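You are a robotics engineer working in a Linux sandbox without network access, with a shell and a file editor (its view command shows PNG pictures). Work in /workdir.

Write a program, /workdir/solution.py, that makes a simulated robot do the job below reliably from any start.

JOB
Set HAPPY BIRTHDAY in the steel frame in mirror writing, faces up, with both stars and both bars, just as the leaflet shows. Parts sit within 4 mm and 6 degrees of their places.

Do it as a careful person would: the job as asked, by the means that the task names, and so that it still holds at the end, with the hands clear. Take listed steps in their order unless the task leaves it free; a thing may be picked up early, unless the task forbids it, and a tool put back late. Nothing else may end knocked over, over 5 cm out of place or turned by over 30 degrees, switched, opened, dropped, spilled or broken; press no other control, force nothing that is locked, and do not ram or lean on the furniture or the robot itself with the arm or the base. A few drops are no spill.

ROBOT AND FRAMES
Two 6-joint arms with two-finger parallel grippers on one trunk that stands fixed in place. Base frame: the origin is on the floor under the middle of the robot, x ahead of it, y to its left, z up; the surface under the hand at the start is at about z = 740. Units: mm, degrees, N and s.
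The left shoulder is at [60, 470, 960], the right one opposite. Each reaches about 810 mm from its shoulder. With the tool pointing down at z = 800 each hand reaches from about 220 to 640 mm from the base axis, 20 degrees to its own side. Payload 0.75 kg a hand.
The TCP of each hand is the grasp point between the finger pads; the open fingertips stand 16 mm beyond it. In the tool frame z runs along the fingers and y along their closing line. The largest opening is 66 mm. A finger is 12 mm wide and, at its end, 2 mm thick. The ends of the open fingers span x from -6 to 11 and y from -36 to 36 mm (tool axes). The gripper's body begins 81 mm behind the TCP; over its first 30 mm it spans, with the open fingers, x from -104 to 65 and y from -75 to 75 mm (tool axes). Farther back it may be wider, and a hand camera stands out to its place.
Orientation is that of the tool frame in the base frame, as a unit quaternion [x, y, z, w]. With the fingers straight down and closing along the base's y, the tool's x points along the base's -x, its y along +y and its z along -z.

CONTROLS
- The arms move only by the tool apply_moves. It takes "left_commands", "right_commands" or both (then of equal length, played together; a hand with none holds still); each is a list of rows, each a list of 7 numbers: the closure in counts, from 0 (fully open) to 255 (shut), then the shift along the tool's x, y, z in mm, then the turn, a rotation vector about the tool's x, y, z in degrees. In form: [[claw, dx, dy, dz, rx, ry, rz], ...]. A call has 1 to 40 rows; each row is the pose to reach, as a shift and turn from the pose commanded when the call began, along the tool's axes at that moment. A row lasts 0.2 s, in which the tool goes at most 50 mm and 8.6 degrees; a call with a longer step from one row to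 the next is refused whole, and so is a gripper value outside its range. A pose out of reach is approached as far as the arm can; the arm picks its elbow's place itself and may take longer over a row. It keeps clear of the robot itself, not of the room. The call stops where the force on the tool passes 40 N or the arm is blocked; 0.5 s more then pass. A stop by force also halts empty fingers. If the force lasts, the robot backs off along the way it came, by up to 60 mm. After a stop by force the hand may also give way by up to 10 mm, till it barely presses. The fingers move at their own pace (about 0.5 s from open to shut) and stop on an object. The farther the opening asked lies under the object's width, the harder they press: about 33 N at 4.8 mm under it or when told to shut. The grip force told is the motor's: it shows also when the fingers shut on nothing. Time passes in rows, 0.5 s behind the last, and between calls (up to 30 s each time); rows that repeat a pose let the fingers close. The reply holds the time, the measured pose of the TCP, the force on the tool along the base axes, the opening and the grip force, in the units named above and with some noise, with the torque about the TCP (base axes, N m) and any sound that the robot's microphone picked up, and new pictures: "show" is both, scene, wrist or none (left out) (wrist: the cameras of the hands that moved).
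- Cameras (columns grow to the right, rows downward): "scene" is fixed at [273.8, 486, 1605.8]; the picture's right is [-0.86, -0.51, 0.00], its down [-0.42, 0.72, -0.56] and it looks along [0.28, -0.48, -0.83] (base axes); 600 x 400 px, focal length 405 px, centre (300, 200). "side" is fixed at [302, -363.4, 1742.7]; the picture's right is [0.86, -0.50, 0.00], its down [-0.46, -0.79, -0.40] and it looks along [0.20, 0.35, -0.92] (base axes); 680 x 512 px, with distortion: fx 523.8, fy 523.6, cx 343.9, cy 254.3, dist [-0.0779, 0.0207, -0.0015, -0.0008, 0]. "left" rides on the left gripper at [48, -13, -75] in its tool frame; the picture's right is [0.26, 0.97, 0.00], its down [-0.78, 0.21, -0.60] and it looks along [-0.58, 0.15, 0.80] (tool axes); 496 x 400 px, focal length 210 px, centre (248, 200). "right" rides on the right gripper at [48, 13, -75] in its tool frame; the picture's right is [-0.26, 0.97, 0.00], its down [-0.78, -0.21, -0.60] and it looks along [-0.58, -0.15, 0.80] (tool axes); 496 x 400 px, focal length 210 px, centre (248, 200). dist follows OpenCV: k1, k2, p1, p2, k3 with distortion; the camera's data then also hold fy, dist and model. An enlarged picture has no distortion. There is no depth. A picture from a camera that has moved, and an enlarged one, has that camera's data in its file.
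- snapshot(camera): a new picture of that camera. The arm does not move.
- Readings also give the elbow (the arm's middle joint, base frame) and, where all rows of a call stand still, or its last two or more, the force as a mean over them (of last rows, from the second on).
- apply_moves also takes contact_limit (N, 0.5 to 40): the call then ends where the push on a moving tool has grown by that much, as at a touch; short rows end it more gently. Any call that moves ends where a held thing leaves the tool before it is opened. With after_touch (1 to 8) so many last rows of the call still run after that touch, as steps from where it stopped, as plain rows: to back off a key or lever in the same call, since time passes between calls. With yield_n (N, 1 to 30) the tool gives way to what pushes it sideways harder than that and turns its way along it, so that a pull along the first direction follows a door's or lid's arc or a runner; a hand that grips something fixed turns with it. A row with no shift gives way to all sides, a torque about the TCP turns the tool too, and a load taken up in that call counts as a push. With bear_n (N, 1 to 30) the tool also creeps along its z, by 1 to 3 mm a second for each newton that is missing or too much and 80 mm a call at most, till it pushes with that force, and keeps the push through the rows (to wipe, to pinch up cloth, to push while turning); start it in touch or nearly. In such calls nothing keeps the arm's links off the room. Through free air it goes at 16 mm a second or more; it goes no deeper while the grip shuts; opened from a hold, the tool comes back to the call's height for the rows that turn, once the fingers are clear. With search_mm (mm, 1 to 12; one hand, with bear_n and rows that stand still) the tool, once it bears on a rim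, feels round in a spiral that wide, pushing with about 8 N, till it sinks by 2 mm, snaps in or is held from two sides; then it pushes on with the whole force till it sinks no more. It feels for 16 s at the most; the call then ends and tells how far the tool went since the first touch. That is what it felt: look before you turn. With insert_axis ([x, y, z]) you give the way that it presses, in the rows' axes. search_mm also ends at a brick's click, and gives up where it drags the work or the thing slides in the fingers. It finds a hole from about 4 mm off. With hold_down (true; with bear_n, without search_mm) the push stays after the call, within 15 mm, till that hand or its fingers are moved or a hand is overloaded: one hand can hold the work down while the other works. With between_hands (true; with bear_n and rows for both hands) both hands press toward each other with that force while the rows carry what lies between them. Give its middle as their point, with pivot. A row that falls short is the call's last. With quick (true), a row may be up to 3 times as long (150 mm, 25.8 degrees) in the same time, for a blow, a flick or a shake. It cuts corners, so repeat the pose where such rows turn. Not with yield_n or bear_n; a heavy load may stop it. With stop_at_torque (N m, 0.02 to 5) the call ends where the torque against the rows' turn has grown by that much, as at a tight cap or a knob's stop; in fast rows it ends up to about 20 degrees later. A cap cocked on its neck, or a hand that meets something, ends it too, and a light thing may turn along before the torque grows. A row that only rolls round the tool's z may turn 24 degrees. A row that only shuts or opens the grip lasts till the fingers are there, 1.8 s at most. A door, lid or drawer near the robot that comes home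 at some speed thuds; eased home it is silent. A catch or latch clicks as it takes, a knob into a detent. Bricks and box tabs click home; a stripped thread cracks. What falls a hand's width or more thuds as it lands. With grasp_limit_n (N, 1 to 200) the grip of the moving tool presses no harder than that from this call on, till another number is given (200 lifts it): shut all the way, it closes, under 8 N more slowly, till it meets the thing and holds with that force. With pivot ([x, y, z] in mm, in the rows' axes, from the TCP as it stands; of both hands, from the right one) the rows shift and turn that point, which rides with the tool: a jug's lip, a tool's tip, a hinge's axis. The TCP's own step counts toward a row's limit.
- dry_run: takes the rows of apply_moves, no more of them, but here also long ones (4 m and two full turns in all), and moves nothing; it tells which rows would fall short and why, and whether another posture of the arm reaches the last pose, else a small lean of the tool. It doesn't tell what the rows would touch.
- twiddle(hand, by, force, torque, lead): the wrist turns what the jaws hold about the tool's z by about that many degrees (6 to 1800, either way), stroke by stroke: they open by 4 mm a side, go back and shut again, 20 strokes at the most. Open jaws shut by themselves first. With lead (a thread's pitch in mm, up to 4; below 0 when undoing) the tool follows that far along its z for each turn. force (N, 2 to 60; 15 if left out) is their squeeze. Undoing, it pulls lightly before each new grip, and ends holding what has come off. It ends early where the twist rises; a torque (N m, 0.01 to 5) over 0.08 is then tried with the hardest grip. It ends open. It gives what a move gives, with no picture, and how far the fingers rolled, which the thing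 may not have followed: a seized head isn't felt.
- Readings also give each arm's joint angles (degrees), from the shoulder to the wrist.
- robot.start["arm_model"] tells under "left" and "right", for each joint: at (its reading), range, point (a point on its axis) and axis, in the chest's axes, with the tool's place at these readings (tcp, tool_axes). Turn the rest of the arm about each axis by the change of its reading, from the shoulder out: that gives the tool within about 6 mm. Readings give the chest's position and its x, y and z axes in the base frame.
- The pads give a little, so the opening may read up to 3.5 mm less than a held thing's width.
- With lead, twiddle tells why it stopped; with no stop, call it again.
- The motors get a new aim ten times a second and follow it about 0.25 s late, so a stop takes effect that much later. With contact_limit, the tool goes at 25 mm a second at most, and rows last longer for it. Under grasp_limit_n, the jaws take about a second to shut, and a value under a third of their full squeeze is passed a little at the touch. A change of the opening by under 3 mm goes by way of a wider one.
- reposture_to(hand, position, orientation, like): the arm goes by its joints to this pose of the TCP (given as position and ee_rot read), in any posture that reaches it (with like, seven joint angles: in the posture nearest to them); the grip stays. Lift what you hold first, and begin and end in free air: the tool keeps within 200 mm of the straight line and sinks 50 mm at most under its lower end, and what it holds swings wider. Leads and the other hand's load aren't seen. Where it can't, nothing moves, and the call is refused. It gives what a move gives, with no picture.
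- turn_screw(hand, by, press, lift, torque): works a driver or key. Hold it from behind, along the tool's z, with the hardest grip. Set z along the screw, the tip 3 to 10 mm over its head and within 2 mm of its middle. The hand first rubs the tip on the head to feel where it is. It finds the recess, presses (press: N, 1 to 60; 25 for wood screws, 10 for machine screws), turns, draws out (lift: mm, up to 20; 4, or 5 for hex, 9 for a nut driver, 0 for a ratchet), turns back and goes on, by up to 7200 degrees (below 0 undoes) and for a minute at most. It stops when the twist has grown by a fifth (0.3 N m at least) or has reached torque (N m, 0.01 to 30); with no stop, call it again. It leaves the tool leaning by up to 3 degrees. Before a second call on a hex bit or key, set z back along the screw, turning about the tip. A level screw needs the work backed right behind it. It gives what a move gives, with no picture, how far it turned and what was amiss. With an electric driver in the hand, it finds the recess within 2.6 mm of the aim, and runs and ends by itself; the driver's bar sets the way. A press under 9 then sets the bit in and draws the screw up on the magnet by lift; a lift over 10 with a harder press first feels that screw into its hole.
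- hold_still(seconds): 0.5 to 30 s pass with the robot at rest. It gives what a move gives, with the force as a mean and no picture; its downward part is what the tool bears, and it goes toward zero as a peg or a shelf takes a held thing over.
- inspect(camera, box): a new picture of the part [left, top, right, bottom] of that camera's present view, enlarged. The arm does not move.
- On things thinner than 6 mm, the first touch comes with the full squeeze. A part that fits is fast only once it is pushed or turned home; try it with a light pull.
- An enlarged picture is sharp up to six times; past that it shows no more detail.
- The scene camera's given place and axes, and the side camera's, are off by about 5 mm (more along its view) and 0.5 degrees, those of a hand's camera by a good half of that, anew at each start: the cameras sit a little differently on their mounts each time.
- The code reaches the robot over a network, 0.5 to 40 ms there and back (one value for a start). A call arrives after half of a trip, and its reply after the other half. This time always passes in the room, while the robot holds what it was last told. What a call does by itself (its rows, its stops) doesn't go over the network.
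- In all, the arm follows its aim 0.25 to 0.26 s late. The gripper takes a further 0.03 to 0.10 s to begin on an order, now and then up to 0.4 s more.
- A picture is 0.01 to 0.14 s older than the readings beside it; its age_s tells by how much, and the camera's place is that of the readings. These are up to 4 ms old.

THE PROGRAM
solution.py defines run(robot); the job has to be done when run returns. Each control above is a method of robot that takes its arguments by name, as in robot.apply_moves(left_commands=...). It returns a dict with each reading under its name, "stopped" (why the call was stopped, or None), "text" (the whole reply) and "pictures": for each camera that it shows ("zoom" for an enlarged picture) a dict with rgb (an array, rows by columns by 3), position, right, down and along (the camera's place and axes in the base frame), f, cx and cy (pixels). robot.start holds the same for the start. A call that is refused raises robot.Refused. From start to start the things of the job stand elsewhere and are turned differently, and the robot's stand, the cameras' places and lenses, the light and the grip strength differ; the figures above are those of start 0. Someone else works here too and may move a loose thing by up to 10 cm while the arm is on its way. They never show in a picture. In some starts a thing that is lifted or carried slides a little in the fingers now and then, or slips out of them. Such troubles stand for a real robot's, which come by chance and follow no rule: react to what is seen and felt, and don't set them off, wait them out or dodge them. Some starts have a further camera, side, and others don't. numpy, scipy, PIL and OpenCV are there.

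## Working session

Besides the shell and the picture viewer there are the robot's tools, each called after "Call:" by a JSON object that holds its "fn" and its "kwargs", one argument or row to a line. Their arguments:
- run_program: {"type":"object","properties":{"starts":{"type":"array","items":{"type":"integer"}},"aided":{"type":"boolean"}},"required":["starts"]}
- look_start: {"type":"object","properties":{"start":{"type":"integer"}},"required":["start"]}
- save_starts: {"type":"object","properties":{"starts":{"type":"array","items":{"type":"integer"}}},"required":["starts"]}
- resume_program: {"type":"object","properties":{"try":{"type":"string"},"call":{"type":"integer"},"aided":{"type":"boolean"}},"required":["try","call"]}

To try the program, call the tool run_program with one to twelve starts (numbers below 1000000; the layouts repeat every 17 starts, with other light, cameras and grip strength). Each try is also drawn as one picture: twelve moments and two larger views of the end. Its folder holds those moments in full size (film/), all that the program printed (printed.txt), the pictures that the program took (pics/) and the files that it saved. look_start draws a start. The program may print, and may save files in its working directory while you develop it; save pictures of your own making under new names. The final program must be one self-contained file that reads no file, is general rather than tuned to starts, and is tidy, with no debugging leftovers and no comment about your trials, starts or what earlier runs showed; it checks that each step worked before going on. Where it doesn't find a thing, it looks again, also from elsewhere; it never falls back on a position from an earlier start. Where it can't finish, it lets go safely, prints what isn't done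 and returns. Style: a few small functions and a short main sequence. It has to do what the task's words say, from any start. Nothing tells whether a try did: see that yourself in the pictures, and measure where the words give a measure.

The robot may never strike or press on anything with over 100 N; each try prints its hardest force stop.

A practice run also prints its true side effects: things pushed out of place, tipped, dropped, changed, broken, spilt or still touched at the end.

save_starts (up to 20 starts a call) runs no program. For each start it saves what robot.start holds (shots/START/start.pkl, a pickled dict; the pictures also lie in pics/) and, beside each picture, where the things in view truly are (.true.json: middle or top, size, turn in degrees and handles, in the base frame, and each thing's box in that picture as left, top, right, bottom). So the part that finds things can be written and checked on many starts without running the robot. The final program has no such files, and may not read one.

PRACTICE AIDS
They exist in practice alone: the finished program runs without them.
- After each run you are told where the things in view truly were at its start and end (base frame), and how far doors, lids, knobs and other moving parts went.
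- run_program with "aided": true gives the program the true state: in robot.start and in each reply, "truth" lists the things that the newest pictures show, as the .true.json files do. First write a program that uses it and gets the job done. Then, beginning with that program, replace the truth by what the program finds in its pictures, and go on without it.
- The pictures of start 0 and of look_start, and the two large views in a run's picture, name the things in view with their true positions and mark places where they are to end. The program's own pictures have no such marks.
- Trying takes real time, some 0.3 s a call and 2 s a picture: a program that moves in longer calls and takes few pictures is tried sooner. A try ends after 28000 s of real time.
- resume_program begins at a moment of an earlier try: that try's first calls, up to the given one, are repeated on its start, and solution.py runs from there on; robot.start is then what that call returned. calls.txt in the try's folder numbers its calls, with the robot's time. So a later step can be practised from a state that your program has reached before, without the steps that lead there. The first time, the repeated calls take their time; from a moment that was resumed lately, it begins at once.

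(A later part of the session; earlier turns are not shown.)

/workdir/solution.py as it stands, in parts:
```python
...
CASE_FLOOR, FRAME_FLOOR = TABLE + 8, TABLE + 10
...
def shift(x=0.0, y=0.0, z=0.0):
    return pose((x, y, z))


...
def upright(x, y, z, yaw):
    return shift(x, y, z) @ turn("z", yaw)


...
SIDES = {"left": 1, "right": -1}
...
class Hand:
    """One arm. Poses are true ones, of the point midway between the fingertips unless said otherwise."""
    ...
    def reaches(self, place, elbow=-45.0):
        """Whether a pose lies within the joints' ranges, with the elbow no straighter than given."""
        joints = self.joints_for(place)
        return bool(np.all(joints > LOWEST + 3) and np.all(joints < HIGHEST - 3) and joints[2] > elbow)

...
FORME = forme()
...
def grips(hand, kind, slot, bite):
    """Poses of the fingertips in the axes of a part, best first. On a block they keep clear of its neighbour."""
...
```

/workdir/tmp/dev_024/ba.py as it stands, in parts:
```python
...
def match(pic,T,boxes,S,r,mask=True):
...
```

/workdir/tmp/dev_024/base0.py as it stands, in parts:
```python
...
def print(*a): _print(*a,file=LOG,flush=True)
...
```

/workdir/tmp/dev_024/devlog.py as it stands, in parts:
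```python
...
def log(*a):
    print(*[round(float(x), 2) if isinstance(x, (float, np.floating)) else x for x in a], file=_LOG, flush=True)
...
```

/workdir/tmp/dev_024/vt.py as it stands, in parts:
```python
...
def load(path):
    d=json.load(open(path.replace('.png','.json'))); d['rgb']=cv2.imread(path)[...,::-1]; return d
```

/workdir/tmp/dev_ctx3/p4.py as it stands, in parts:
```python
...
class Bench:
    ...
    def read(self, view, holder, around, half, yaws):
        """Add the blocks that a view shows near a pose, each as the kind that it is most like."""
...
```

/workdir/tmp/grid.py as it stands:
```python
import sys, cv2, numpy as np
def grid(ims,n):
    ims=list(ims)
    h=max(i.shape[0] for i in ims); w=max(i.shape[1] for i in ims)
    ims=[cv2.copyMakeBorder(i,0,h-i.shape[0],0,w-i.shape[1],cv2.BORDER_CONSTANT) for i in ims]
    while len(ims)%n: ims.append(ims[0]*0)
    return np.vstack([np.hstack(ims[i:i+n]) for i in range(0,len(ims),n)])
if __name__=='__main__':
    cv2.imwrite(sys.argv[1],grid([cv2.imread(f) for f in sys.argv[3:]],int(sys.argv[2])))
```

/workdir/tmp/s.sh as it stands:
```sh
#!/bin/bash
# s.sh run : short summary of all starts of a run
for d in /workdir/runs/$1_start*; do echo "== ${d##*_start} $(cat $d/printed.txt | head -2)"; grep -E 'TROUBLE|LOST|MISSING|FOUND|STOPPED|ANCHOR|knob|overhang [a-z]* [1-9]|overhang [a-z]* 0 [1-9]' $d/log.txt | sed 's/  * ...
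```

Call:
{"fn": "run_program", "kwargs": {
  "starts": [22,23,24,25,26,27,28,29]
}}

```text
start 22: the program ran to its end; ended at 639 s after 396 calls; force stops 0; side effects: none; picture: runs/026_start22/film.png
truly, at the start (base frame, mm): steel type frame middle [592.0, -54.0, 751.0], turned -58.0 degrees; star ornament middle [466.0, -286.0, 760.0], turned -81.0 degrees; wood letter h middle [523.0, 151.0, 760.0], turned -91.0 degrees; wood letter a middle [587.0, 290.0, 760.0], turned -91.0 degrees; wood letter p middle [588.0, -266.0, 760.0], turned -81.0 degrees; wood letter p middle [600.0, -335.0, 760.0], turned -81.0 degrees; wood letter y middle [538.0, -345.0, 760.0], turned -81.0 degrees; star ornament middle [477.0, -355.0, 760.0], turned -81.0 degrees; wood letter b middle [585.0, 150.0, 760.0], turned -91.0 degrees; wood letter i middle [462.0, 222.0, 760.0], turned -91.0 degrees; wood letter r middle [611.0, -404.0, 760.0], turned -81.0 degrees; wood letter t middle [527.0, -276.0, 760.0], turned -81.0 degrees; wood letter h middle [463.0, 292.0, 760.0], turned -91.0 degrees; wood letter d middle [525.0, 291.0, 760.0], turned -91.0 degrees; wood letter a middle [586.0, 220.0, 760.0], turned -91.0 degrees; wood letter y middle [550.0, -414.0, 760.0], turned -81.0 degrees
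truly, at the end (base frame, mm): steel type frame middle [328.0, -21.0, 751.0], turned -94.0 degrees; star ornament middle [356.0, -87.0, 761.0], turned -94.0 degrees; wood letter h middle [317.0, -18.0, 761.0], turned -94.0 degrees; wood letter a middle [319.0, 23.0, 761.0], turned -94.0 degrees; wood letter p middle [361.0, -5.0, 761.0], turned -94.0 degrees; wood letter p middle [360.0, -22.0, 761.0], turned -94.0 degrees; wood letter y middle [320.0, 46.0, 761.0], turned -94.0 degrees; star ornament middle [364.0, 42.0, 761.0], turned -94.0 degrees; wood letter b middle [312.0, -89.0, 761.0], turned -94.0 degrees; wood letter i middle [313.0, -73.0, 761.0], turned -94.0 degrees; wood letter r middle [314.0, -56.0, 761.0], turned -94.0 degrees; wood letter t middle [315.0, -37.0, 761.0], turned -94.0 degrees; wood letter h middle [357.0, -62.0, 761.0], turned -94.0 degrees; wood letter d middle [318.0, 3.0, 761.0], turned -94.0 degrees; wood letter a middle [359.0, -41.0, 761.0], turned -94.0 degrees; wood letter y middle [362.0, 16.0, 761.0], turned -94.0 degrees

start 23: the program ran to its end; ended at 576 s after 362 calls; force stops 0; side effects: none; picture: runs/026_start23/film.png
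truly, at the start (base frame, mm): steel type frame middle [562.0, -64.0, 751.0], turned -84.0 degrees; star ornament middle [467.0, -257.0, 760.0], turned -87.0 degrees; wood letter h middle [535.0, 135.0, 760.0], turned -90.0 degrees; wood letter a middle [597.0, 275.0, 760.0], turned -90.0 degrees; wood letter p middle [591.0, -252.0, 760.0], turned -87.0 degrees; wood letter p middle [594.0, -322.0, 760.0], turned -87.0 degrees; wood letter y middle [532.0, -325.0, 760.0], turned -87.0 degrees; star ornament middle [470.0, -327.0, 760.0], turned -87.0 degrees; wood letter b middle [597.0, 135.0, 760.0], turned -90.0 degrees; wood letter i middle [473.0, 205.0, 760.0], turned -90.0 degrees; wood letter r middle [597.0, -392.0, 760.0], turned -87.0 degrees; wood letter t middle [529.0, -255.0, 760.0], turned -87.0 degrees; wood letter h middle [473.0, 275.0, 760.0], turned -90.0 degrees; wood letter d middle [535.0, 275.0, 760.0], turned -90.0 degrees; wood letter a middle [597.0, 205.0, 760.0], turned -90.0 degrees; wood letter y middle [535.0, -395.0, 760.0], turned -87.0 degrees
truly, at the end (base frame, mm): steel type frame middle [331.0, -56.0, 751.0], turned -101.0 degrees; star ornament middle [375.0, 2.0, 761.0], turned -101.0 degrees; wood letter h middle [321.0, -52.0, 761.0], turned -101.0 degrees; wood letter a middle [328.0, -12.0, 761.0], turned -101.0 degrees; wood letter p middle [363.0, -61.0, 761.0], turned -101.0 degrees; wood letter p middle [366.0, -44.0, 761.0], turned -101.0 degrees; wood letter y middle [332.0, 11.0, 761.0], turned -101.0 degrees; star ornament middle [351.0, -125.0, 761.0], turned -101.0 degrees; wood letter b middle [307.0, -122.0, 761.0], turned -101.0 degrees; wood letter i middle [310.0, -106.0, 761.0], turned -101.0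 degrees; wood letter r middle [313.0, -89.0, 761.0], turned -101.0 degrees; wood letter t middle [317.0, -70.0, 761.0], turned -101.0 degrees; wood letter h middle [355.0, -101.0, 761.0], turned -101.0 degrees; wood letter d middle [324.0, -31.0, 761.0], turned -101.0 degrees; wood letter a middle [359.0, -80.0, 761.0], turned -101.0 degrees; wood letter y middle [370.0, -24.0, 761.0], turned -101.0 degrees

start 24: the program ran to its end; ended at 569 s after 364 calls; force stops 0; side effects: none; picture: runs/026_start24/film.png
truly, at the start (base frame, mm): steel type frame middle [616.0, -41.0, 751.0], turned -68.0 degrees; star ornament middle [459.0, -263.0, 760.0], turned -89.0 degrees; wood letter h middle [531.0, 165.0, 760.0], turned -90.0 degrees; wood letter a middle [594.0, 305.0, 760.0], turned -90.0 degrees; wood letter p middle [583.0, -260.0, 760.0], turned -89.0 degrees; wood letter p middle [585.0, -330.0, 760.0], turned -89.0 degrees; wood letter y middle [523.0, -331.0, 760.0], turned -89.0 degrees; star ornament middle [461.0, -333.0, 760.0], turned -89.0 degrees; wood letter b middle [593.0, 165.0, 760.0], turned -90.0 degrees; wood letter i middle [470.0, 236.0, 760.0], turned -90.0 degrees; wood letter r middle [586.0, -400.0, 760.0], turned -89.0 degrees; wood letter t middle [521.0, -261.0, 760.0], turned -89.0 degrees; wood letter h middle [470.0, 306.0, 760.0], turned -90.0 degrees; wood letter d middle [532.0, 305.0, 760.0], turned -90.0 degrees; wood letter a middle [594.0, 235.0, 760.0], turned -90.0 degrees; wood letter y middle [524.0, -401.0, 760.0], turned -89.0 degrees
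truly, at the end (base frame, mm): steel type frame middle [319.0, -23.0, 751.0], turned -98.0 degrees; star ornament middle [342.0, -91.0, 761.0], turned -98.0 degrees; wood letter h middle [308.0, -19.0, 761.0], turned -98.0 degrees; wood letter a middle [314.0, 21.0, 761.0], turned -98.0 degrees; wood letter p middle [353.0, -10.0, 761.0], turned -98.0 degrees; wood letter p middle [351.0, -27.0, 761.0], turned -98.0 degrees; wood letter y middle [317.0, 44.0, 761.0], turned -98.0 degrees; star ornament middle [360.0, 37.0, 761.0], turned -98.0 degrees; wood letter b middle [299.0, -89.0, 761.0], turned -98.0 degrees; wood letter i middle [301.0, -74.0, 761.0], turned -98.0 degrees; wood letter r middle [303.0, -57.0, 761.0], turned -98.0 degrees; wood letter t middle [306.0, -38.0, 761.0], turned -98.0 degrees; wood letter h middle [346.0, -67.0, 761.0], turned -98.0 degrees; wood letter d middle [311.0, 1.0, 761.0], turned -98.0 degrees; wood letter a middle [348.0, -46.0, 761.0], turned -98.0 degrees; wood letter y middle [356.0, 11.0, 761.0], turned -98.0 degrees

start 25: the program ran to its end; ended at 585 s after 362 calls; force stops 0; side effects: none; picture: runs/026_start25/film.png
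truly, at the start (base frame, mm): steel type frame middle [529.0, -68.0, 751.0], turned -99.0 degrees; star ornament middle [470.0, -268.0, 760.0], turned -82.0 degrees; wood letter h middle [536.0, 108.0, 760.0], turned -85.0 degrees; wood letter a middle [586.0, 253.0, 760.0], turned -85.0 degrees; wood letter p middle [593.0, -251.0, 760.0], turned -82.0 degrees; wood letter p middle [602.0, -321.0, 760.0], turned -82.0 degrees; wood letter y middle [541.0, -329.0, 760.0], turned -82.0 degrees; star ornament middle [479.0, -338.0, 760.0], turned -82.0 degrees; wood letter b middle [597.0, 113.0, 760.0], turned -85.0 degrees; wood letter i middle [468.0, 173.0, 760.0], turned -85.0 degrees; wood letter r middle [612.0, -390.0, 760.0], turned -82.0 degrees; wood letter t middle [531.0, -260.0, 760.0], turned -82.0 degrees; wood letter h middle [463.0, 243.0, 760.0], turned -85.0 degrees; wood letter d middle [524.0, 248.0, 760.0], turned -85.0 degrees; wood letter a middle [592.0, 183.0, 760.0], turned -85.0 degrees; wood letter y middle [550.0, -398.0, 760.0], turned -82.0 degrees
truly, at the end (base frame, mm): steel type frame middle [305.0, -55.0, 751.0], turned -100.0 degrees; star ornament middle [348.0, 4.0, 761.0], turned -100.0 degrees; wood letter h middle [294.0, -51.0, 761.0], turned -100.0 degrees; wood letter a middle [301.0, -11.0, 761.0], turned -100.0 degrees; wood letter p middle [340.0, -43.0, 761.0], turned -100.0 degrees; wood letter p middle [337.0, -60.0, 761.0], turned -100.0 degrees; wood letter y middle [343.0, -22.0, 761.0], turned -100.0 degrees; star ornament middle [326.0, -123.0, 761.0], turned -100.0 degrees; wood letter b middle [282.0, -121.0, 761.0], turned -100.0 degrees; wood letter i middle [285.0, -106.0, 761.0], turned -100.0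 degrees; wood letter r middle [288.0, -89.0, 761.0], turned -100.0 degrees; wood letter t middle [291.0, -69.0, 761.0], turned -100.0 degrees; wood letter h middle [330.0, -99.0, 761.0], turned -100.0 degrees; wood letter d middle [298.0, -30.0, 761.0], turned -100.0 degrees; wood letter a middle [333.0, -79.0, 761.0], turned -100.0 degrees; wood letter y middle [305.0, 12.0, 761.0], turned -100.0 degrees

start 26: the program ran to its end; ended at 567 s after 359 calls; force stops 0; side effects: none; picture: runs/026_start26/film.png
truly, at the start (base frame, mm): steel type frame middle [597.0, -71.0, 751.0], turned -87.0 degrees; star ornament middle [473.0, -245.0, 760.0], turned -90.0 degrees; wood letter h middle [527.0, 113.0, 760.0], turned -91.0 degrees; wood letter a middle [592.0, 252.0, 760.0], turned -91.0 degrees; wood letter p middle [597.0, -245.0, 760.0], turned -90.0 degrees; wood letter p middle [597.0, -315.0, 760.0], turned -90.0 degrees; wood letter y middle [535.0, -315.0, 760.0], turned -90.0 degrees; star ornament middle [473.0, -315.0, 760.0], turned -90.0 degrees; wood letter b middle [589.0, 112.0, 760.0], turned -91.0 degrees; wood letter i middle [466.0, 185.0, 760.0], turned -91.0 degrees; wood letter r middle [597.0, -385.0, 760.0], turned -90.0 degrees; wood letter t middle [535.0, -245.0, 760.0], turned -90.0 degrees; wood letter h middle [468.0, 255.0, 760.0], turned -91.0 degrees; wood letter d middle [530.0, 253.0, 760.0], turned -91.0 degrees; wood letter a middle [590.0, 182.0, 760.0], turned -91.0 degrees; wood letter y middle [535.0, -385.0, 760.0], turned -90.0 degrees
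truly, at the end (base frame, mm): steel type frame middle [320.0, -49.0, 751.0], turned -97.0 degrees; star ornament middle [359.0, 12.0, 761.0], turned -97.0 degrees; wood letter h middle [309.0, -46.0, 761.0], turned -97.0 degrees; wood letter a middle [314.0, -6.0, 761.0], turned -97.0 degrees; wood letter p middle [354.0, -35.0, 761.0], turned -97.0 degrees; wood letter p middle [352.0, -52.0, 761.0], turned -97.0 degrees; wood letter y middle [356.0, -14.0, 761.0], turned -97.0 degrees; star ornament middle [344.0, -116.0, 761.0], turned -97.0 degrees; wood letter b middle [301.0, -117.0, 761.0], turned -97.0 degrees; wood letter i middle [302.0, -102.0, 761.0], turned -97.0 degrees; wood letter r middle [304.0, -84.0, 761.0], turned -97.0 degrees; wood letter t middle [307.0, -65.0, 761.0], turned -97.0 degrees; wood letter h middle [347.0, -92.0, 761.0], turned -97.0 degrees; wood letter d middle [311.0, -26.0, 761.0], turned -97.0 degrees; wood letter a middle [350.0, -71.0, 761.0], turned -97.0 degrees; wood letter y middle [316.0, 17.0, 761.0], turned -97.0 degrees

start 27: the program ran to its end; ended at 583 s after 367 calls; force stops 0; side effects: none; picture: runs/026_start27/film.png
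truly, at the start (base frame, mm): steel type frame middle [612.0, -52.0, 751.0], turned -107.0 degrees; star ornament middle [466.0, -274.0, 760.0], turned -94.0 degrees; wood letter h middle [535.0, 135.0, 760.0], turned -90.0 degrees; wood letter a middle [597.0, 275.0, 760.0], turned -90.0 degrees; wood letter p middle [590.0, -282.0, 760.0], turned -94.0 degrees; wood letter p middle [585.0, -352.0, 760.0], turned -94.0 degrees; wood letter y middle [523.0, -348.0, 760.0], turned -94.0 degrees; star ornament middle [461.0, -344.0, 760.0], turned -94.0 degrees; wood letter b middle [597.0, 135.0, 760.0], turned -90.0 degrees; wood letter i middle [473.0, 205.0, 760.0], turned -90.0 degrees; wood letter r middle [580.0, -422.0, 760.0], turned -94.0 degrees; wood letter t middle [528.0, -278.0, 760.0], turned -94.0 degrees; wood letter h middle [473.0, 275.0, 760.0], turned -90.0 degrees; wood letter d middle [535.0, 275.0, 760.0], turned -90.0 degrees; wood letter a middle [597.0, 205.0, 760.0], turned -90.0 degrees; wood letter y middle [518.0, -418.0, 760.0], turned -94.0 degrees
truly, at the end (base frame, mm): steel type frame middle [322.0, -23.0, 751.0], turned -95.0 degrees; star ornament middle [360.0, 39.0, 761.0], turned -95.0 degrees; wood letter h middle [311.0, -20.0, 761.0], turned -95.0 degrees; wood letter a middle [315.0, 21.0, 761.0], turned -95.0 degrees; wood letter p middle [356.0, -7.0, 761.0], turned -95.0 degrees; wood letter p middle [355.0, -25.0, 761.0], turned -95.0 degrees; wood letter y middle [317.0, 43.0, 761.0], turned -95.0 degrees; star ornament middle [349.0, -90.0, 761.0], turned -95.0 degrees; wood letter b middle [305.0, -91.0, 761.0], turned -95.0 degrees; wood letter i middle [307.0, -75.0, 761.0], turned -95.0 degrees; wood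 letter r middle [308.0, -58.0, 761.0], turned -95.0 degrees; wood letter t middle [310.0, -39.0, 761.0], turned -95.0 degrees; wood letter h middle [351.0, -65.0, 761.0], turned -95.0 degrees; wood letter d middle [313.0, 1.0, 761.0], turned -95.0 degrees; wood letter a middle [353.0, -44.0, 761.0], turned -95.0 degrees; wood letter y middle [358.0, 13.0, 761.0], turned -95.0 degrees

start 28: the program ran to its end; ended at 597 s after 390 calls; force stops 0; side effects: none; picture: runs/026_start28/film.png
truly, at the start (base frame, mm): steel type frame middle [560.0, -41.0, 751.0], turned -63.0 degrees; star ornament middle [478.0, -222.0, 760.0], turned -89.0 degrees; wood letter h middle [526.0, 144.0, 760.0], turned -92.0 degrees; wood letter a middle [594.0, 281.0, 760.0], turned -92.0 degrees; wood letter p middle [602.0, -219.0, 760.0], turned -89.0 degrees; wood letter p middle [604.0, -289.0, 760.0], turned -89.0 degrees; wood letter y middle [542.0, -291.0, 760.0], turned -89.0 degrees; star ornament middle [480.0, -292.0, 760.0], turned -89.0 degrees; wood letter b middle [588.0, 141.0, 760.0], turned -92.0 degrees; wood letter i middle [467.0, 216.0, 760.0], turned -92.0 degrees; wood letter r middle [605.0, -359.0, 760.0], turned -89.0 degrees; wood letter t middle [540.0, -221.0, 760.0], turned -89.0 degrees; wood letter h middle [470.0, 286.0, 760.0], turned -92.0 degrees; wood letter d middle [532.0, 284.0, 760.0], turned -92.0 degrees; wood letter a middle [591.0, 211.0, 760.0], turned -92.0 degrees; wood letter y middle [543.0, -361.0, 760.0], turned -89.0 degrees
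truly, at the end (base frame, mm): steel type frame middle [330.0, -44.0, 751.0], turned -95.0 degrees; star ornament middle [368.0, 18.0, 761.0], turned -95.0 degrees; wood letter h middle [319.0, -41.0, 761.0], turned -95.0 degrees; wood letter a middle [322.0, -1.0, 761.0], turned -95.0 degrees; wood letter p middle [363.0, -29.0, 761.0], turned -95.0 degrees; wood letter p middle [362.0, -46.0, 761.0], turned -95.0 degrees; wood letter y middle [365.0, -8.0, 761.0], turned -95.0 degrees; star ornament middle [356.0, -111.0, 761.0], turned -95.0 degrees; wood letter b middle [312.0, -112.0, 761.0], turned -95.0 degrees; wood letter i middle [314.0, -97.0, 761.0], turned -95.0 degrees; wood letter r middle [315.0, -79.0, 761.0], turned -95.0 degrees; wood letter t middle [317.0, -60.0, 761.0], turned -95.0 degrees; wood letter h middle [358.0, -86.0, 761.0], turned -95.0 degrees; wood letter d middle [321.0, -21.0, 761.0], turned -95.0 degrees; wood letter a middle [360.0, -65.0, 761.0], turned -95.0 degrees; wood letter y middle [325.0, 22.0, 761.0], turned -95.0 degrees

start 29: the program ran to its end; ended at 590 s after 378 calls; force stops 0; side effects: none; picture: runs/026_start29/film.png
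truly, at the start (base frame, mm): steel type frame middle [597.0, -28.0, 751.0], turned -94.0 degrees; star ornament middle [460.0, -262.0, 760.0], turned -88.0 degrees; wood letter h middle [535.0, 135.0, 760.0], turned -90.0 degrees; wood letter a middle [597.0, 275.0, 760.0], turned -90.0 degrees; wood letter p middle [584.0, -257.0, 760.0], turned -88.0 degrees; wood letter p middle [587.0, -327.0, 760.0], turned -88.0 degrees; wood letter y middle [525.0, -329.0, 760.0], turned -88.0 degrees; star ornament middle [463.0, -332.0, 760.0], turned -88.0 degrees; wood letter b middle [597.0, 135.0, 760.0], turned -90.0 degrees; wood letter i middle [473.0, 205.0, 760.0], turned -90.0 degrees; wood letter r middle [590.0, -397.0, 760.0], turned -88.0 degrees; wood letter t middle [522.0, -259.0, 760.0], turned -88.0 degrees; wood letter h middle [473.0, 275.0, 760.0], turned -90.0 degrees; wood letter d middle [535.0, 275.0, 760.0], turned -90.0 degrees; wood letter a middle [597.0, 205.0, 760.0], turned -90.0 degrees; wood letter y middle [528.0, -399.0, 760.0], turned -88.0 degrees
truly, at the end (base frame, mm): steel type frame middle [321.0, -45.0, 751.0], turned -99.0 degrees; star ornament middle [363.0, 14.0, 761.0], turned -99.0 degrees; wood letter h middle [310.0, -41.0, 761.0], turned -99.0 degrees; wood letter a middle [317.0, 0.0, 761.0], turned -99.0 degrees; wood letter p middle [355.0, -32.0, 761.0], turned -99.0 degrees; wood letter p middle [353.0, -49.0, 761.0], turned -99.0 degrees; wood letter y middle [320.0, 22.0, 761.0], turned -99.0 degrees; star ornament middle [342.0, -113.0, 761.0], turned -99.0 degrees; wood letter b middle [299.0, -111.0, 761.0], turned -99.0 degrees; wood letter i middle [301.0, -96.0, 761.0], turned -99.0 degrees;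 wood letter r middle [304.0, -79.0, 761.0], turned -99.0 degrees; wood letter t middle [307.0, -59.0, 761.0], turned -99.0 degrees; wood letter h middle [346.0, -89.0, 761.0], turned -99.0 degrees; wood letter d middle [313.0, -20.0, 761.0], turned -99.0 degrees; wood letter a middle [350.0, -68.0, 761.0], turned -99.0 degrees; wood letter y middle [359.0, -11.0, 761.0], turned -99.0 degrees
```

```bash
cd /workdir; tmp/s.sh 026; python3 tmp/grid.py tmp/g.png 4 $(for s in 22 23 24 25 26 27 28 29; do ls runs/026_start$s/v*_review.jpg | tail -1; done)
```

```text
== 22 
TROUBLE the fingers do not get down to the H
LOST blue [661.96 -329.14 792.87 0.18 -1.5 -82.8 ] t 575.6
TROUBLE the blue slipped out
 STOPPED stopped in row 2 (right hand): the held thing left the tool; the commanded pose is now the measured o
TROUBLE the left hand was stopped on its way
 FOUND blue [660.76 -331.63 747.32 2.91 0.38 -81.66]
 knob [0.7 -34.92 0. 0. 0. 0. ] 1.0
== 23 
ANCHOR True [2.82 -0.51 -0.2 0.24 1.6 0.09]
 knob [1.52 -35.41 0. 0. 0. 0. ] 1.0
== 24 
 knob [0.53 -35.18 0. 0. 0. 0. ] 1.0
== 25 
ANCHOR True [1.22 -0.07 0.03 0.03 -0.06 -0.17]
LOST blue [669.27 -312.44 788.66 -0.34 -0.5 -81.89] t 525.9
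TROUBLE the blue slipped out
 STOPPED stopped in row 1 (right hand): the held thing left the tool; the commanded pose is now the measured o
TROUBLE the left hand was stopped on its way
 FOUND blue [664.41 -309.46 747.07 3.07 0.17 -81.26]
 knob [1.14 -34.66 0. 0. 0. 0. ] 1.0
== 26 
TROUBLE the fingers do not get down to the B
 knob [1.11 -34.63 0. 0. 0. 0. ] 1.0
== 27 
 knob [1.29 -35.44 0. 0. 0. 0. ] 1.0
== 28 
ANCHOR True [3.34 -0.05 -0.71 0.11 2.05 0.59]
TROUBLE the fingers do not get down to the blue
TROUBLE the fingers do not get down to the blue
 knob [0.95 -34.51 0. 0. 0. 0. ] 1.0
== 29 
 knob [0.77 -35.08 0. 0. 0. 0. ] 1.0
```

View /workdir/tmp/g.png

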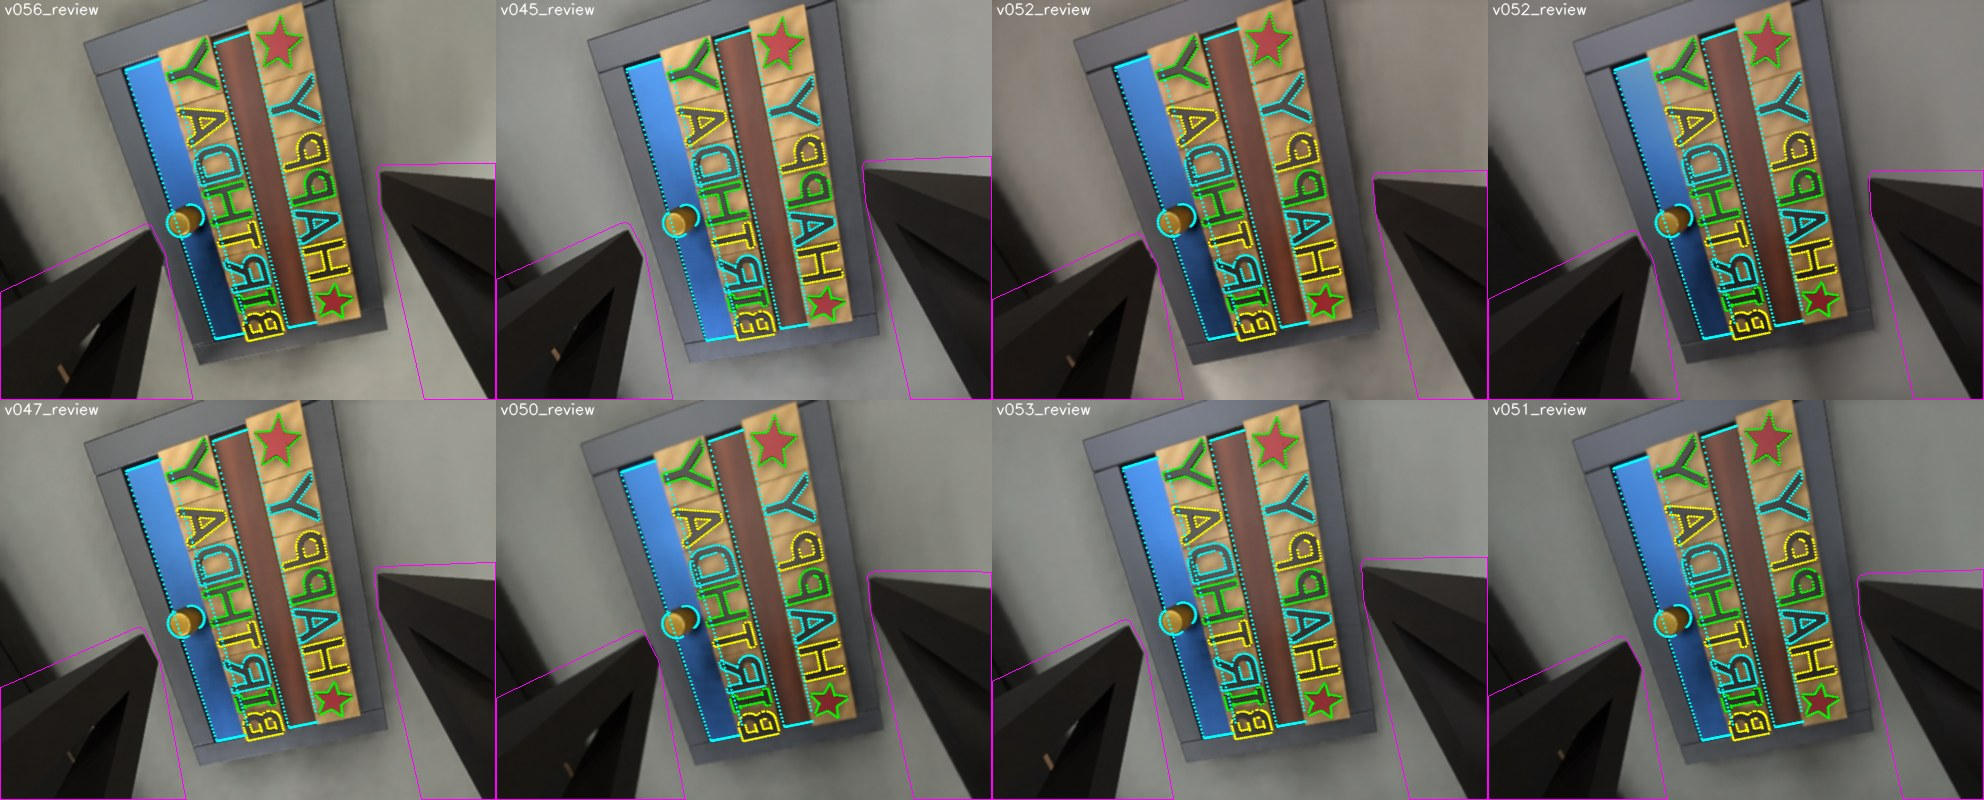

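```bash
cd /workdir; f=runs/026_start22/log.txt; n=$(grep -n 'LOST blue' $f | cut -d: -f1); sed -n "$((n-6)),$((n+8))p" $f | sed 's/  */ /g' | cut -c1-330; echo; for x in "22 H" "26 B" "28 blue"; do set -- $x; f=runs/026_start$1/log.txt; n=$(grep -n "do not get down to the $2" $f | head -1 | cut -d: -f1); sed -n "$((n-7)),$((n+1))p" $f | sed 's/  */ /g' | cut -c1-170; echo; done
```

```text
 right miss [ 0.52 4.7 0.04 0.02 -0.04 0.51] dq [ 0.4 0.4 -0.81 0.05 0.35 -0.15] way [ 1. 1. 1. -1. -1. 1.] t 569.2
 right miss [-2.28 -1.9 -4.96 0.05 0.54 -0.06] dq [-0.19 0.15 0.6 0.24 -0.26 -0.19] way [-1. -1. 1. -1. -1. 1.] t 570.3
 right miss [-1.68 0.5 -1.96 0.05 0.42 0.05] dq [ 0.04 0.1 0.12 0.18 0.17 -0.08] way [ 1. -1. -1. -1. 1. 1.] t 571.5
 right miss [ 1.32 0.4 1.14 -0.01 -0.39 0.04] dq [ 0.04 -0.04 -0.07 -0.14 -0.26 0.06] way [-1. -1. -1. -1. -1. 1.] t 572.6
 settled 3 [-1.42 -0.4 -1.14 0.01 0.39 -0.04]
gripped blue 13.1 [ 0. 1.46 1.14 4.35 -0. 0. ] t 573.8
LOST blue [ 661.96 -329.14 792.87 0.18 -1.5 -82.8 ] t 575.6
TROUBLE the blue slipped out
 TEXT stopped in row 2 (right hand): the held thing left the tool; the commanded pose is now the measured one
 STOPPED stopped in row 2 (right hand): the held thing left the tool; the commanded pose is now the measured one
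TROUBLE the left hand was stopped on its way
 left miss [ 0.6 7.71 -6.08 0.94 -0.39 -0.1 ] dq [ 0.23 -0.41 1.78 0.79 -0.79 0.21] way [-1. 1. -1. 1. 1. -1.] t 579.7
 align left frame [ 0.85 -3.41 -1.9 -0.09 0.92 0.73] 0.97
 measure * [ 0.42 0.11 0. 0. 0. -0.04] 1.0 0.96
 measure Y [ 0.7 0.13 -0. 0. 0. -0.06] 1.0 0.95

 left miss [ 2.05 -2.76 1.92 -0.23 -0.29 -0.19] dq [-0.12 0.23 -0.83 -0.03 0.26 0.03] way [-1. -1. 1. -1. -1. 1.] t 447.4
 left miss [-0.8 0.06 -2.58 0.28 0.02 -0.26] dq [-0.11 0.24 0.02 0.24 -0.1 0.06] way [ 1. -1. 1. 1. -1. 1.] t 448.5
 left miss [-2.3 2.31 -4.78 0.2 0.62 0.13] dq [ 0.14 0.28 0.44 -0.17 -0.06 0.11] way [ 1. -1. 1. -1. 1. -1.] t 449.7
 left miss [ 1. 1.56 -1.48 0.19 -0. 0.21] dq [ 0.13 0.19 -0.09 0.21 -0.04 -0.17] way [-1. -1. -1. 1. 1. -1.] t 450.8
 left miss [-0.7 -0.04 -1.58 0.19 -0.05 -0.11] dq [-0.1 0.09 0.13 0.2 -0.18 -0.04] way [-1. -1. 1. -1. 1. 1.] t 452.0
 left miss [ 2.7 -3.04 3.22 -0.48 -0.68 -0.12] dq [-0.11 -0.07 -0.47 -0.15 -0.27 0.15] way [ 1. -1. -1. -1. 1. 1.] t 453.1
 settled 6 [-4.29 3.44 -3.3 0.49 1.02 0.14]
TROUBLE the fingers do not get down to the H
 left miss [-1.53 0.06 -5.9 0.27 0.52 -0.32] dq [-0.05 0.69 -0.15 -0.05 0.12 0.26] way [ 0. -1. -1. 1. 1. -1.] t 455.7

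 align left left case [ 1.16 -1.1 -3.55 4.26 -3.22 -0.19] 0.99
 measure B [ 0.4 -0.16 0. 0. 0. 0.21] 1.0 0.96
grasp B [ 594.78 119.28 760. -169.65 -15. -91.36] [ -28.45 59.93 -42.19 -15.94 57.41 -112.71]
 left miss [-0.2 -2.54 1.88 -0.37 0.09 -0.26] dq [-0.09 0.14 -0.58 -0.41 0.4 0.21] way [-1. 1. -1. 1. -1. 1.] t 312.8
 left miss [-0.8 -0.84 -1.22 0.03 0.01 -0.23] dq [-0.1 0.1 0.03 -0.04 -0.07 0.17] way [ 1. -1. 1. 1. -1. -1.] t 314.0
 left miss [ 2.8 -1.34 6.48 -0.07 -0.38 -0.08] dq [-0.02 0.02 -1.28 0.27 0.87 -0.26] way [ 1. -1. -1. 1. 1. -1.] t 315.1
 settled 2 [-2.98 1.51 -6.74 0.22 0.37 0.13]
TROUBLE the fingers do not get down to the B
 left miss [-0.56 0.77 -4.66 0.43 0.54 -0.22] dq [ 0.02 0.8 -0.82 0.16 0.73 0.03] way [ 1. -1. -1. 1. 1. -1.] t 317.6

 right miss [-0.41 2.75 0.11 -0.13 0.12 0.05] dq [ 0.3 0.26 -0.58 -0.13 0.5 0.22] way [ 1. 1. 1. -1. -1. 1.] t 536.2
 right miss [-1.21 -0.75 -4.29 -0.13 0.23 0.05] dq [-0.02 0.22 0.37 -0.07 -0.33 0. ] way [-1. -1. 1. 1. -1. -1.] t 537.4
 right miss [ 0.92 -0.73 1.81 -0.13 0.12 0.08] dq [-0.08 0.13 -0.64 0.05 0.64 -0.3 ] way [-1. -1. -1. 1. 1. -1.] t 538.5
 right miss [-1.61 0.15 -3.69 0.02 -0.02 -0.15] dq [ 0.08 -0.06 0.87 -0.18 -0.78 0.44] way [ 1. -1. 1. -1. -1. 1.] t 539.6
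 right miss [-0.81 -1.95 -1.89 0.14 0.12 -0.13] dq [-0.2 -0.15 0.66 0.17 -0.45 -0.06] way [-1. 1. -1. 1. 1. -1.] t 540.7
 right miss [ 1.09 2.25 4.81 -0.01 -0.24 0.08] dq [ 0.2 -0.12 -0.66 -0.09 0.58 0.05] way [ 1. 1. -1. -1. 1. 1.] t 541.8
 settled 5 [-2.35 -3.01 -5.33 -0.21 0.6 -0.1 ]
TROUBLE the fingers do not get down to the blue
 right miss [-0.07 -0.29 -3.27 -0.13 0.13 0.08] dq [-0.01 0.34 -0.06 -0.07 -0.12 -0.05] way [ 0. -1. -1. 1. 1. -1.] t 544.2
```

```bash
cd /workdir; for f in runs/0*/log.txt; do awk -v f=$f '/^gripped/{g=$0} /^LOST/{n=split(g,a," "); print f, $0, "| gripped t", a[n]}' $f; done | sed 's/  */ /g; s/runs.//; s/.log.txt//' | cut -c1-130; grep -l "left the tool" runs/0*/calls.log runs/0*/printed.txt 2>/dev/null | tr '\n' ' '
```

```text
013_start11 LOST blue [ 495.63 -179.81 800.97 0.41 -0.43 -90.76] t 564.0 | gripped t 561.0
013_start14 LOST blue [ 567.53 -261.88 792.17 1.29 0.83 -94.44] t 536.3 | gripped t 534.2
020_start17 LOST blue [309.89 -14.77 791.9 -0.69 -0.46 -86.67] t 576.1 | gripped t 574.2
022_start4 LOST blue [ 421.98 -279.67 810.13 -47.46 30.22 -170.86] t 133.7 | gripped t 125.2
026_start22 LOST blue [ 661.96 -329.14 792.87 0.18 -1.5 -82.8 ] t 575.6 | gripped t 573.8
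026_start25 LOST blue [ 669.27 -312.44 788.66 -0.34 -0.5 -81.89] t 525.9 | gripped t 524.1
runs/018_start9/calls.log runs/020_start17/calls.log runs/022_start1/calls.log runs/022_start4/calls.log runs/023_start4/calls.log runs/025_start2/calls.log runs/026_start22/calls.log runs/026_start25/calls.log runs/014_start11/printed.txt 
```

```bash
cd /workdir; for r in 018_start9 020_start17 022_start1 022_start4 023_start4 025_start2; do f=runs/$r/log.txt; echo "== $r"; grep -v -e ' miss ' -e '\[ v[0-9]' -e 'measure' -e ' align' -e settled $f | grep -B3 -A2 -m1 'left the tool' | sed 's/  */ /g' | cut -c1-150; done; grep -v -e ' miss ' -e '\[ v[0-9]' -e 'measure' -e ' align' -e settled -e REVIEW runs/013_start11/log.txt | tail -5 | cut -c1-150;  grep -v -e ' miss ' -e '\[ v[0-9]' -e 'measure' -e ' align' -e settled -e REVIEW runs/020_start17/log.txt | grep -B8 -A8 'LOST' | sed 's/  */ /g' | cut -c1-130
```

```text
== 018_start9
== 020_start17
== 022_start1
== 022_start4
== 023_start4
== 025_start2
grasp blue [ 666.49 -284.74  769.   -180.     18.   -179.67] [ 19.7   57.14 -38.71  -9.61  52.74  22.75]
gripped blue 13.0 [-0.   -0.19  0.84] t 561.0
LOST blue [ 495.63 -179.81  800.97    0.41   -0.43  -90.76] t 564.0
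TROUBLE the blue slipped out
THE END
 slid blue [ 0.11 -29.74 8.16 -0.14 5.05 0.73] F [ 1.8 8.1 -2.1] w 13.0
 slid blue [ 0.93 -29.86 8. -0.28 0.61 0.16] F [ -9.9 -13.6 11.4] w 13.8
 slid blue [ 0.33 -28.38 4.27 0.07 0.57 0.39] F [-5. -7.1 16.7] w 13.7
 relaxed blue [ 0.43 -28.69 4.37 0.07 0.59 0.28] F [-0.5 -0.9 1.5] w 13.7
 ends 0.73
 ends 0.9
grasp blue [ 310.56 -10.95 771. -180. 10. -176.55] [ 61.88 44.62 -16.24 -3.44 58.91 63.41]
gripped blue 13.0 [-0. -0.94 0.78 0.23 -0. 0. ] t 574.2
LOST blue [309.89 -14.77 791.9 -0.69 -0.46 -86.67] t 576.1
TROUBLE the blue slipped out
 bar blue [233.42 -18.4 750. 0. 0. -92.61] 0.82 0.93
 ends 0.92
 bar blue [310.45 0.18 750. 0. 0. -89.61] 0.34 0.03
 bar blue [334.3 1.45 750. 0. 0. -89.61] 0.39 -0.46
 bar blue [398.42 1.24 750. 0. 0. -86.61] 0.36 0.1
 bar blue [233.56 -18.52 750. 0. 0. -92.61] 0.66 0.89
 ends 0.47
```

```bash
cd /workdir; for r in 018_start9 020_start17 022_start1 022_start4 023_start4 025_start2 026_start22 026_start25; do f=runs/$r/calls.log; echo "== $r"; grep -B2 -m1 'left the tool' $f | sed 's/  */ /g; s/off \[[^]]*\]//' | cut -c1-230; done
```

```text
== 018_start9
50.1 right cmd [495.35 -59.67 789.83]  F [15.6 3.7 -1.5] w 14.9
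51.9 right cmd [472.44 -51.56 789.42]  F [18.5 3.5 -7.5] w 14.9
53.4 right cmd [448.43 -43.91 788.65]  F [-3.8 -3.2 0.6] w 0.0 stopped in row 5 (right hand): the held thing left the tool; the commanded pose is now the measured one
== 020_start17
573.1 right cmd [317.8 -12.87 794.84]  F [3.7 8.8 0. ] w 29.5
574.2 right cmd [317.8 -12.87 794.84]  F [2. 4.4 0. ] w 13.0
576.1 right cmd [319.68 -10.79 843.79]  F [0.6 1.4 0.6] w 0.0 stopped in row 6 (right hand): the held thing left the tool; the commanded pose is now the measured one
== 022_start1
51.0 right cmd [425.28 -9.7 779.54]  F [19.7 3.3 -5. ] w 14.8
52.6 right cmd [401.2 -4.28 777.87]  F [17.3 -1.1 -3.2] w 14.8
54.1 right cmd [384.06 -3.02 775.8 ]  F [ 0.7 -1.1 -0.2] w 0.0 stopped in row 4 (right hand): the held thing left the tool; the commanded pose is now the measured one
== 022_start4
46.5 right cmd [565.48 -38.74 774.2 ]  F [-11.8 -9.8 3.1] w 14.9
48.4 right cmd [538.4 -38.26 788.02]  F [10.6 2.4 -3.6] w 14.8
50.2 right cmd [515. -36.05 786.48]  F [2.5 1.1 0. ] w 0.2 stopped in row 5 (right hand): the held thing left the tool; the commanded pose is now the measured one
== 023_start4
50.8 right cmd [490.16 -31.2 780.43]  F [21.2 2. -2.4] w 14.6
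52.4 right cmd [468.1 -25.9 779.07]  F [19.3 -1.4 -1.5] w 14.7
53.8 right cmd [456.12 -26.62 778.96]  F [-1.5 -2.8 -0.2] w 0.0 stopped in row 4 (right hand): the held thing left the tool; the commanded pose is now the measured one
== 025_start2
62.4 right cmd [369.7 -2.28 778.16]  F [17.7 1.4 -3.2] w 15.2
63.8 right cmd [354.31 -3.58 778.03]  F [16.3 -0.1 -0.7] w 15.2
64.6 right cmd [416.35 -36.35 770.72]  F [-0.1 -0.2 0.4] w 0.1 stopped in row 2 (right hand): the held thing left the tool; the commanded pose is now the measured one
== 026_start22
573.8 right cmd [ 671.33 -329.16 807.95]  F [-2. 0. -0.4] w 13.1
575.6 right cmd [ 669.49 -329.95 851.42]  F [ 0.6 0.6 -3.2] w 0.0
576.5 left cmd [338.69 -13.87 868.59]  F [ 3.8 -1.4 -0.2] w 65.8 stopped in row 2 (right hand): the held thing left the tool; the commanded pose is now the measured one
== 026_start25
524.1 right cmd [ 669.55 -305.47 799.16]  F [-8.1 -2.5 1. ] w 13.0
525.9 right cmd [ 670.9 -304.92 856.31]  F [ 2.4 0.4 -3. ] w 0.0
526.6 left cmd [317.34 -48.9 869.14]  F [ 0.5 -0.4 -0.2] w 66.1 stopped in row 1 (right hand): the held thing left the tool; the commanded pose is now the measured one
```

```bash
cd /workdir; cat > tmp/who.py <<'EOF'
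import glob, re, numpy as np
for f in sorted(glob.glob('runs/0[12]*/log.txt')):
    last, out, dragged, n = {}, [], False, 0
    for l in open(f):
        if l.startswith('gripped'): n += 1
        if l.startswith('drag'): dragged = True
        m = re.match(r'(locate|refound) (frame|left case|right case) \[(.*?)\]', l)
        if m:
            p = np.array(m.group(3).split(), float); k = m.group(2)
            if k in last and not (k == 'frame' and dragged):
                d = np.hypot(*(p - last[k])[:2])
                if d > 28: out.append(f"{k} {m.group(1)} jump {d:.0f} n={n}")
            if k == 'frame' and m.group(1) == 'refound': dragged = False
            last[k] = p
        if l.startswith('MISSING'): out.append(f"miss {l.split()[1]} n={n}")
    if out: print(f[5:-8], '; '.join(out[:4]))
print(len(glob.glob('runs/0[12]*/log.txt')))
EOF
python3 tmp/who.py
```

```text
011_start2 frame refound jump 56 n=0
012_start7 frame refound jump 51 n=0; frame refound jump 28 n=0
019_start15 miss T n=25; miss T n=25; miss T n=25; miss T n=25
019_start17 frame refound jump 30 n=0; miss Y n=19; miss Y n=19; miss Y n=19
019_start18 miss R n=16; miss T n=16; miss H n=16; miss D n=16
019_start6 miss H n=17; miss H n=17; miss D n=17; miss A n=17
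020_start17 frame refound jump 30 n=0; frame refound jump 84 n=0
021_start17 frame refound jump 30 n=0; miss Y n=15
023_start5 frame refound jump 92 n=0
024_start11 miss blue n=17
024_start14 frame locate jump 257 n=17; frame locate jump 257 n=17; frame locate jump 333 n=17; frame locate jump 333 n=17
024_start17 frame refound jump 30 n=0; miss blue n=17
025_start14 miss blue n=17
025_start2 frame refound jump 66 n=0; miss blue n=17
72
```

```bash
cd /workdir; for r in 020_start17 023_start5 025_start2 021_start17; do echo "== $r"; grep -E '^(locate frame|refound frame|pinch|TROUBLE|gripped|MISSING)' runs/$r/log.txt | sed 's/  */ /g; s/750. 0. 0.//' | awk '/gripped/{n++} n<1' | cut -c1-70; done; for r in 021_start17 019_start17; do grep -v -e ' miss ' -e '\[ v[0-9]' -e 'measure' -e ' align' -e settled -e REVIEW runs/$r/log.txt | grep -B6 -A4 -m1 'MISSING Y' | sed 's/  */ /g' | cut -c1-110; done
```

```text
== 020_start17
locate frame [595. -41.67  -58. ] 0.83
refound frame [593.75 -71.78  -63.69]
refound frame [518.63 -33.71  -64.9 ]
pinch 15.1
refound frame [343.99 -15.27  -89.23]
== 023_start5
locate frame [588.33 -55.  -58. ] 0.86
refound frame [592.98 -58.91  -59.69]
TROUBLE the fingers do not get down to the frame
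pinch 16.6
refound frame [427.1 -21.06  -90.45]
refound frame [335.37 -17.11  -90.23]
pinch 14.9
refound frame [315.03 -24.85  -92.61]
== 025_start2
locate frame [ 591.67 -65.  -106. ] 0.74
refound frame [ 601.17 -68.74  -105.81]
refound frame [ 629.68 -8.72  -110.03]
pinch 19.0
refound frame [ 473.73 -29.89  -103.58]
pinch 14.9
refound frame [331.05 -23.21  -98.46]
== 021_start17
locate frame [595. -41.67  -58. ] 0.83
refound frame [593.5 -72.09  -63.65]
pinch 17.3
refound frame [511.47 -54.18  -84.85]
pinch 14.8
refound frame [338.04 -15.82  -92.65]
grasp A [ 591.8 235.45 760. -180. -15. -91.91] [-17.66 56.27 -35.29 -17.56 66.91 -99.56]
gripped A 24.5 [ 0.97 0. -0.82 0. 0.04 -0. ] t 522.1
 hover A [-50.59 -16.31 48.9 1.25 0.07 0.31] F [ 4. -4.1 -2.2] w 24.5
 steered A [-49.52 -21.85 4.72 -0.09 0.04 -0.12] F [-0.6 0.3 2.1] w 24.5
 slid A [-43.97 -18.55 3.38 0.15 0.28 0. ] F [-2.5 4.3 1.1] w 24.5
 relaxed A [-44.05 -18.79 3.38 0.19 0.3 -0.24] F [-1.4 1. -0.4] w 24.5
MISSING Y [ 540.4 -419.66 748. 0. 0. -86.34]
TROUBLE the Y is not where it was
 FOUND Y [ 539.56 -419.72 748. 0. 0. -86.34]
grasp Y [ 539.67 -417. 761.81 179.96 -12.21 93.65] [-0.23 42.96 -9.56 18.37 61.77 77.56]
gripped Y 24.2 [ 0.18 0. -0.71 0. -0.22 -0. ] t 557.2
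 steered D [-23.1 -12.87 1.74 -0.28 0.13 0.06] F [-3.9 4.4 0.7] w 24.1
grasp A [367.52 211.98 752.71 180. -13.58 -90.44] [ -32.05 24.72 29.66 -24.45 31.6 -100.66]
gripped A 24.2 [ 0.2 0. 1.16 -0. 0.17 -0. ] t 621.5
 hover A [-52.04 -13.28 37.96 0.1 1.7 -0.15] F [-3.2 5.9 1.8] w 24.2
 steered A [-47.18 -16.03 3.37 -0.19 0.16 -0.22] F [-0.8 0.8 2.8] w 24.2
 steered A [-42.61 -13.06 4.62 -0.12 -0.08 -0.22] F [-5.3 6.2 1.2] w 24.2
MISSING Y [ 369.4 -210.13 740. 0. 0. -90.02]
TROUBLE the Y is not where it was
 read Y [149.69 112.5 -10. 0. 0. 2.92]
MISSING Y [ 447.33 -172.22 740. 0. 0. -90.02]
TROUBLE the Y is not where it was
```

```bash
cd /workdir; cat dev/vt.py; cat > tmp/reach.py <<'EOF'
import sys, pickle, types, os
os.makedirs('/tmp/w', exist_ok=True); os.chdir('/tmp/w')
exec(open('/workdir/solution.py').read())
st = pickle.load(open('/workdir/shots/0/start.pkl', 'rb'))
robot = types.SimpleNamespace(start=st)
H = {s: Hand(robot, s) for s in SIDES}
own = lambda slot, i: 'left' if slot.kind in 'ABDHI' or slot.kind == 'brown' else 'right'
for yaw in (-105, -90, -75):
  for x in (290, 310, 330, 350, 370):
    row = ''
    for y in range(-160, 141, 10):
        F = upright(x, y, FRAME_FLOOR, yaw); worst = 0
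        for i, slot in enumerate(FORME):
            h = H[own(slot, i)]
            gs = grips(h, slot.kind, slot, 8)[:3 if slot.kind != 'blue' else 1]
            ok = [all(h.reaches(F @ shift(slot.x, slot.y, z) @ g) for z in (0, 40)) for g in gs]
            worst = max(worst, ok.index(True) if any(ok) else 9)
        row += '.12'[worst] if worst < 9 else '#'
    print(yaw, x, row)
print('        ', ''.join('|' if y % 50 == 0 else ' ' for y in range(-160, 141, 10)), '(-150..100)')
EOF
python3 tmp/reach.py
```

```text
import sys, pickle, time; sys.path.insert(0,'/workdir/dev'); sys.path.insert(0,'/workdir/tmp')
from grid import grid
import numpy as np, cv2
np.set_printoptions(precision=2,suppress=True,linewidth=200)
log=print
for f in ('p1','p2','p3'): exec(open(f'/workdir/dev/{f}.py').read())
def overlay(view,outline,solids=(),im=None,col=(0,255,0)):
    if im is None:
        im=np.clip(np.exp(view.log)-25,0,255).astype(np.uint8)
        cv2.drawContours(im,cv2.findContours(view.covered,cv2.RETR_LIST,cv2.CHAIN_APPROX_NONE)[0],-1,(255,0,255),1)
    _,px,n,_=silhouette(view,outline,solids)
    for u in px: cv2.circle(im,(int(u[0]*16),int(u[1]*16)),11,col,-1,cv2.LINE_AA,4)
    return im
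def save(f,im): cv2.imwrite(f,np.ascontiguousarray(im[...,::-1]))
import json
def load(path):
    d=json.load(open(path.replace('.png','.json'))); d['rgb']=cv2.imread(path)[...,::-1]; return d
-105 290 ######22211..........11########
-105 310 #######22211.........1#########
-105 330 #########22111.....111#########
-105 350 ##########22111...111##########
-105 370 ############2211.111###########
-90 290 #####221111..........1112######
-90 310 ######221111........1112#######
-90 330 #######221111.....111122#######
-90 350 ########221111...111222########
-90 370 #########222111.111222#########
-75 290 #####2222111........11122######
-75 310 #####2221111.......11122#######
-75 330 ######2221111.....11222########
-75 350 #######2221111..11122##########
-75 370 ########222111111122###########
          |    |    |    |    |    |     (-150..100)
```

```bash
cd /workdir; grep -nE ' 57[0-9]\.[0-9]' runs/026_start22/calls.txt | cut -c1-200 | head; head -3 runs/026_start22/calls.txt | cut -c1-200; grep -E ' 52[3-6]\.[0-9]' runs/026_start25/calls.txt | cut -c1-160
```

```text
360:360 570.3 s apply_moves
361:361 571.5 s apply_moves
362:362 572.6 s apply_moves
363:363 573.8 s apply_moves
364:364 575.6 s apply_moves
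365:365 576.5 s apply_moves
366:366 579.7 s apply_moves
367:367 579.9 s inspect
1 7.0 s apply_moves
2 11.6 s apply_moves
3 13.8 s apply_moves
333 524.1 s apply_moves
334 525.9 s apply_moves
335 526.6 s apply_moves
```

```bash
cd /workdir; cat > solution.py <<'EOF'
import cv2, numpy as np
def run(robot):
    def shot(n):
        p = robot.inspect(camera="right", box=[148, 80, 348, 240])["pictures"]["zoom"]
        cv2.imwrite(f"z{n}.png", p["rgb"][..., ::-1])
    shot(0)
    for i in range(1, 12):
        r = robot.apply_moves(right_commands=[[255, 0, 0, -6, 0, 0, 0]] * 1, show="none")
        print(i, r["clock"], r["right_position"], r["right_width"], r["right_grip_force"], r["right_wrist_force"], r["stopped"])
        shot(i)
EOF
```

```text
(no output)
```

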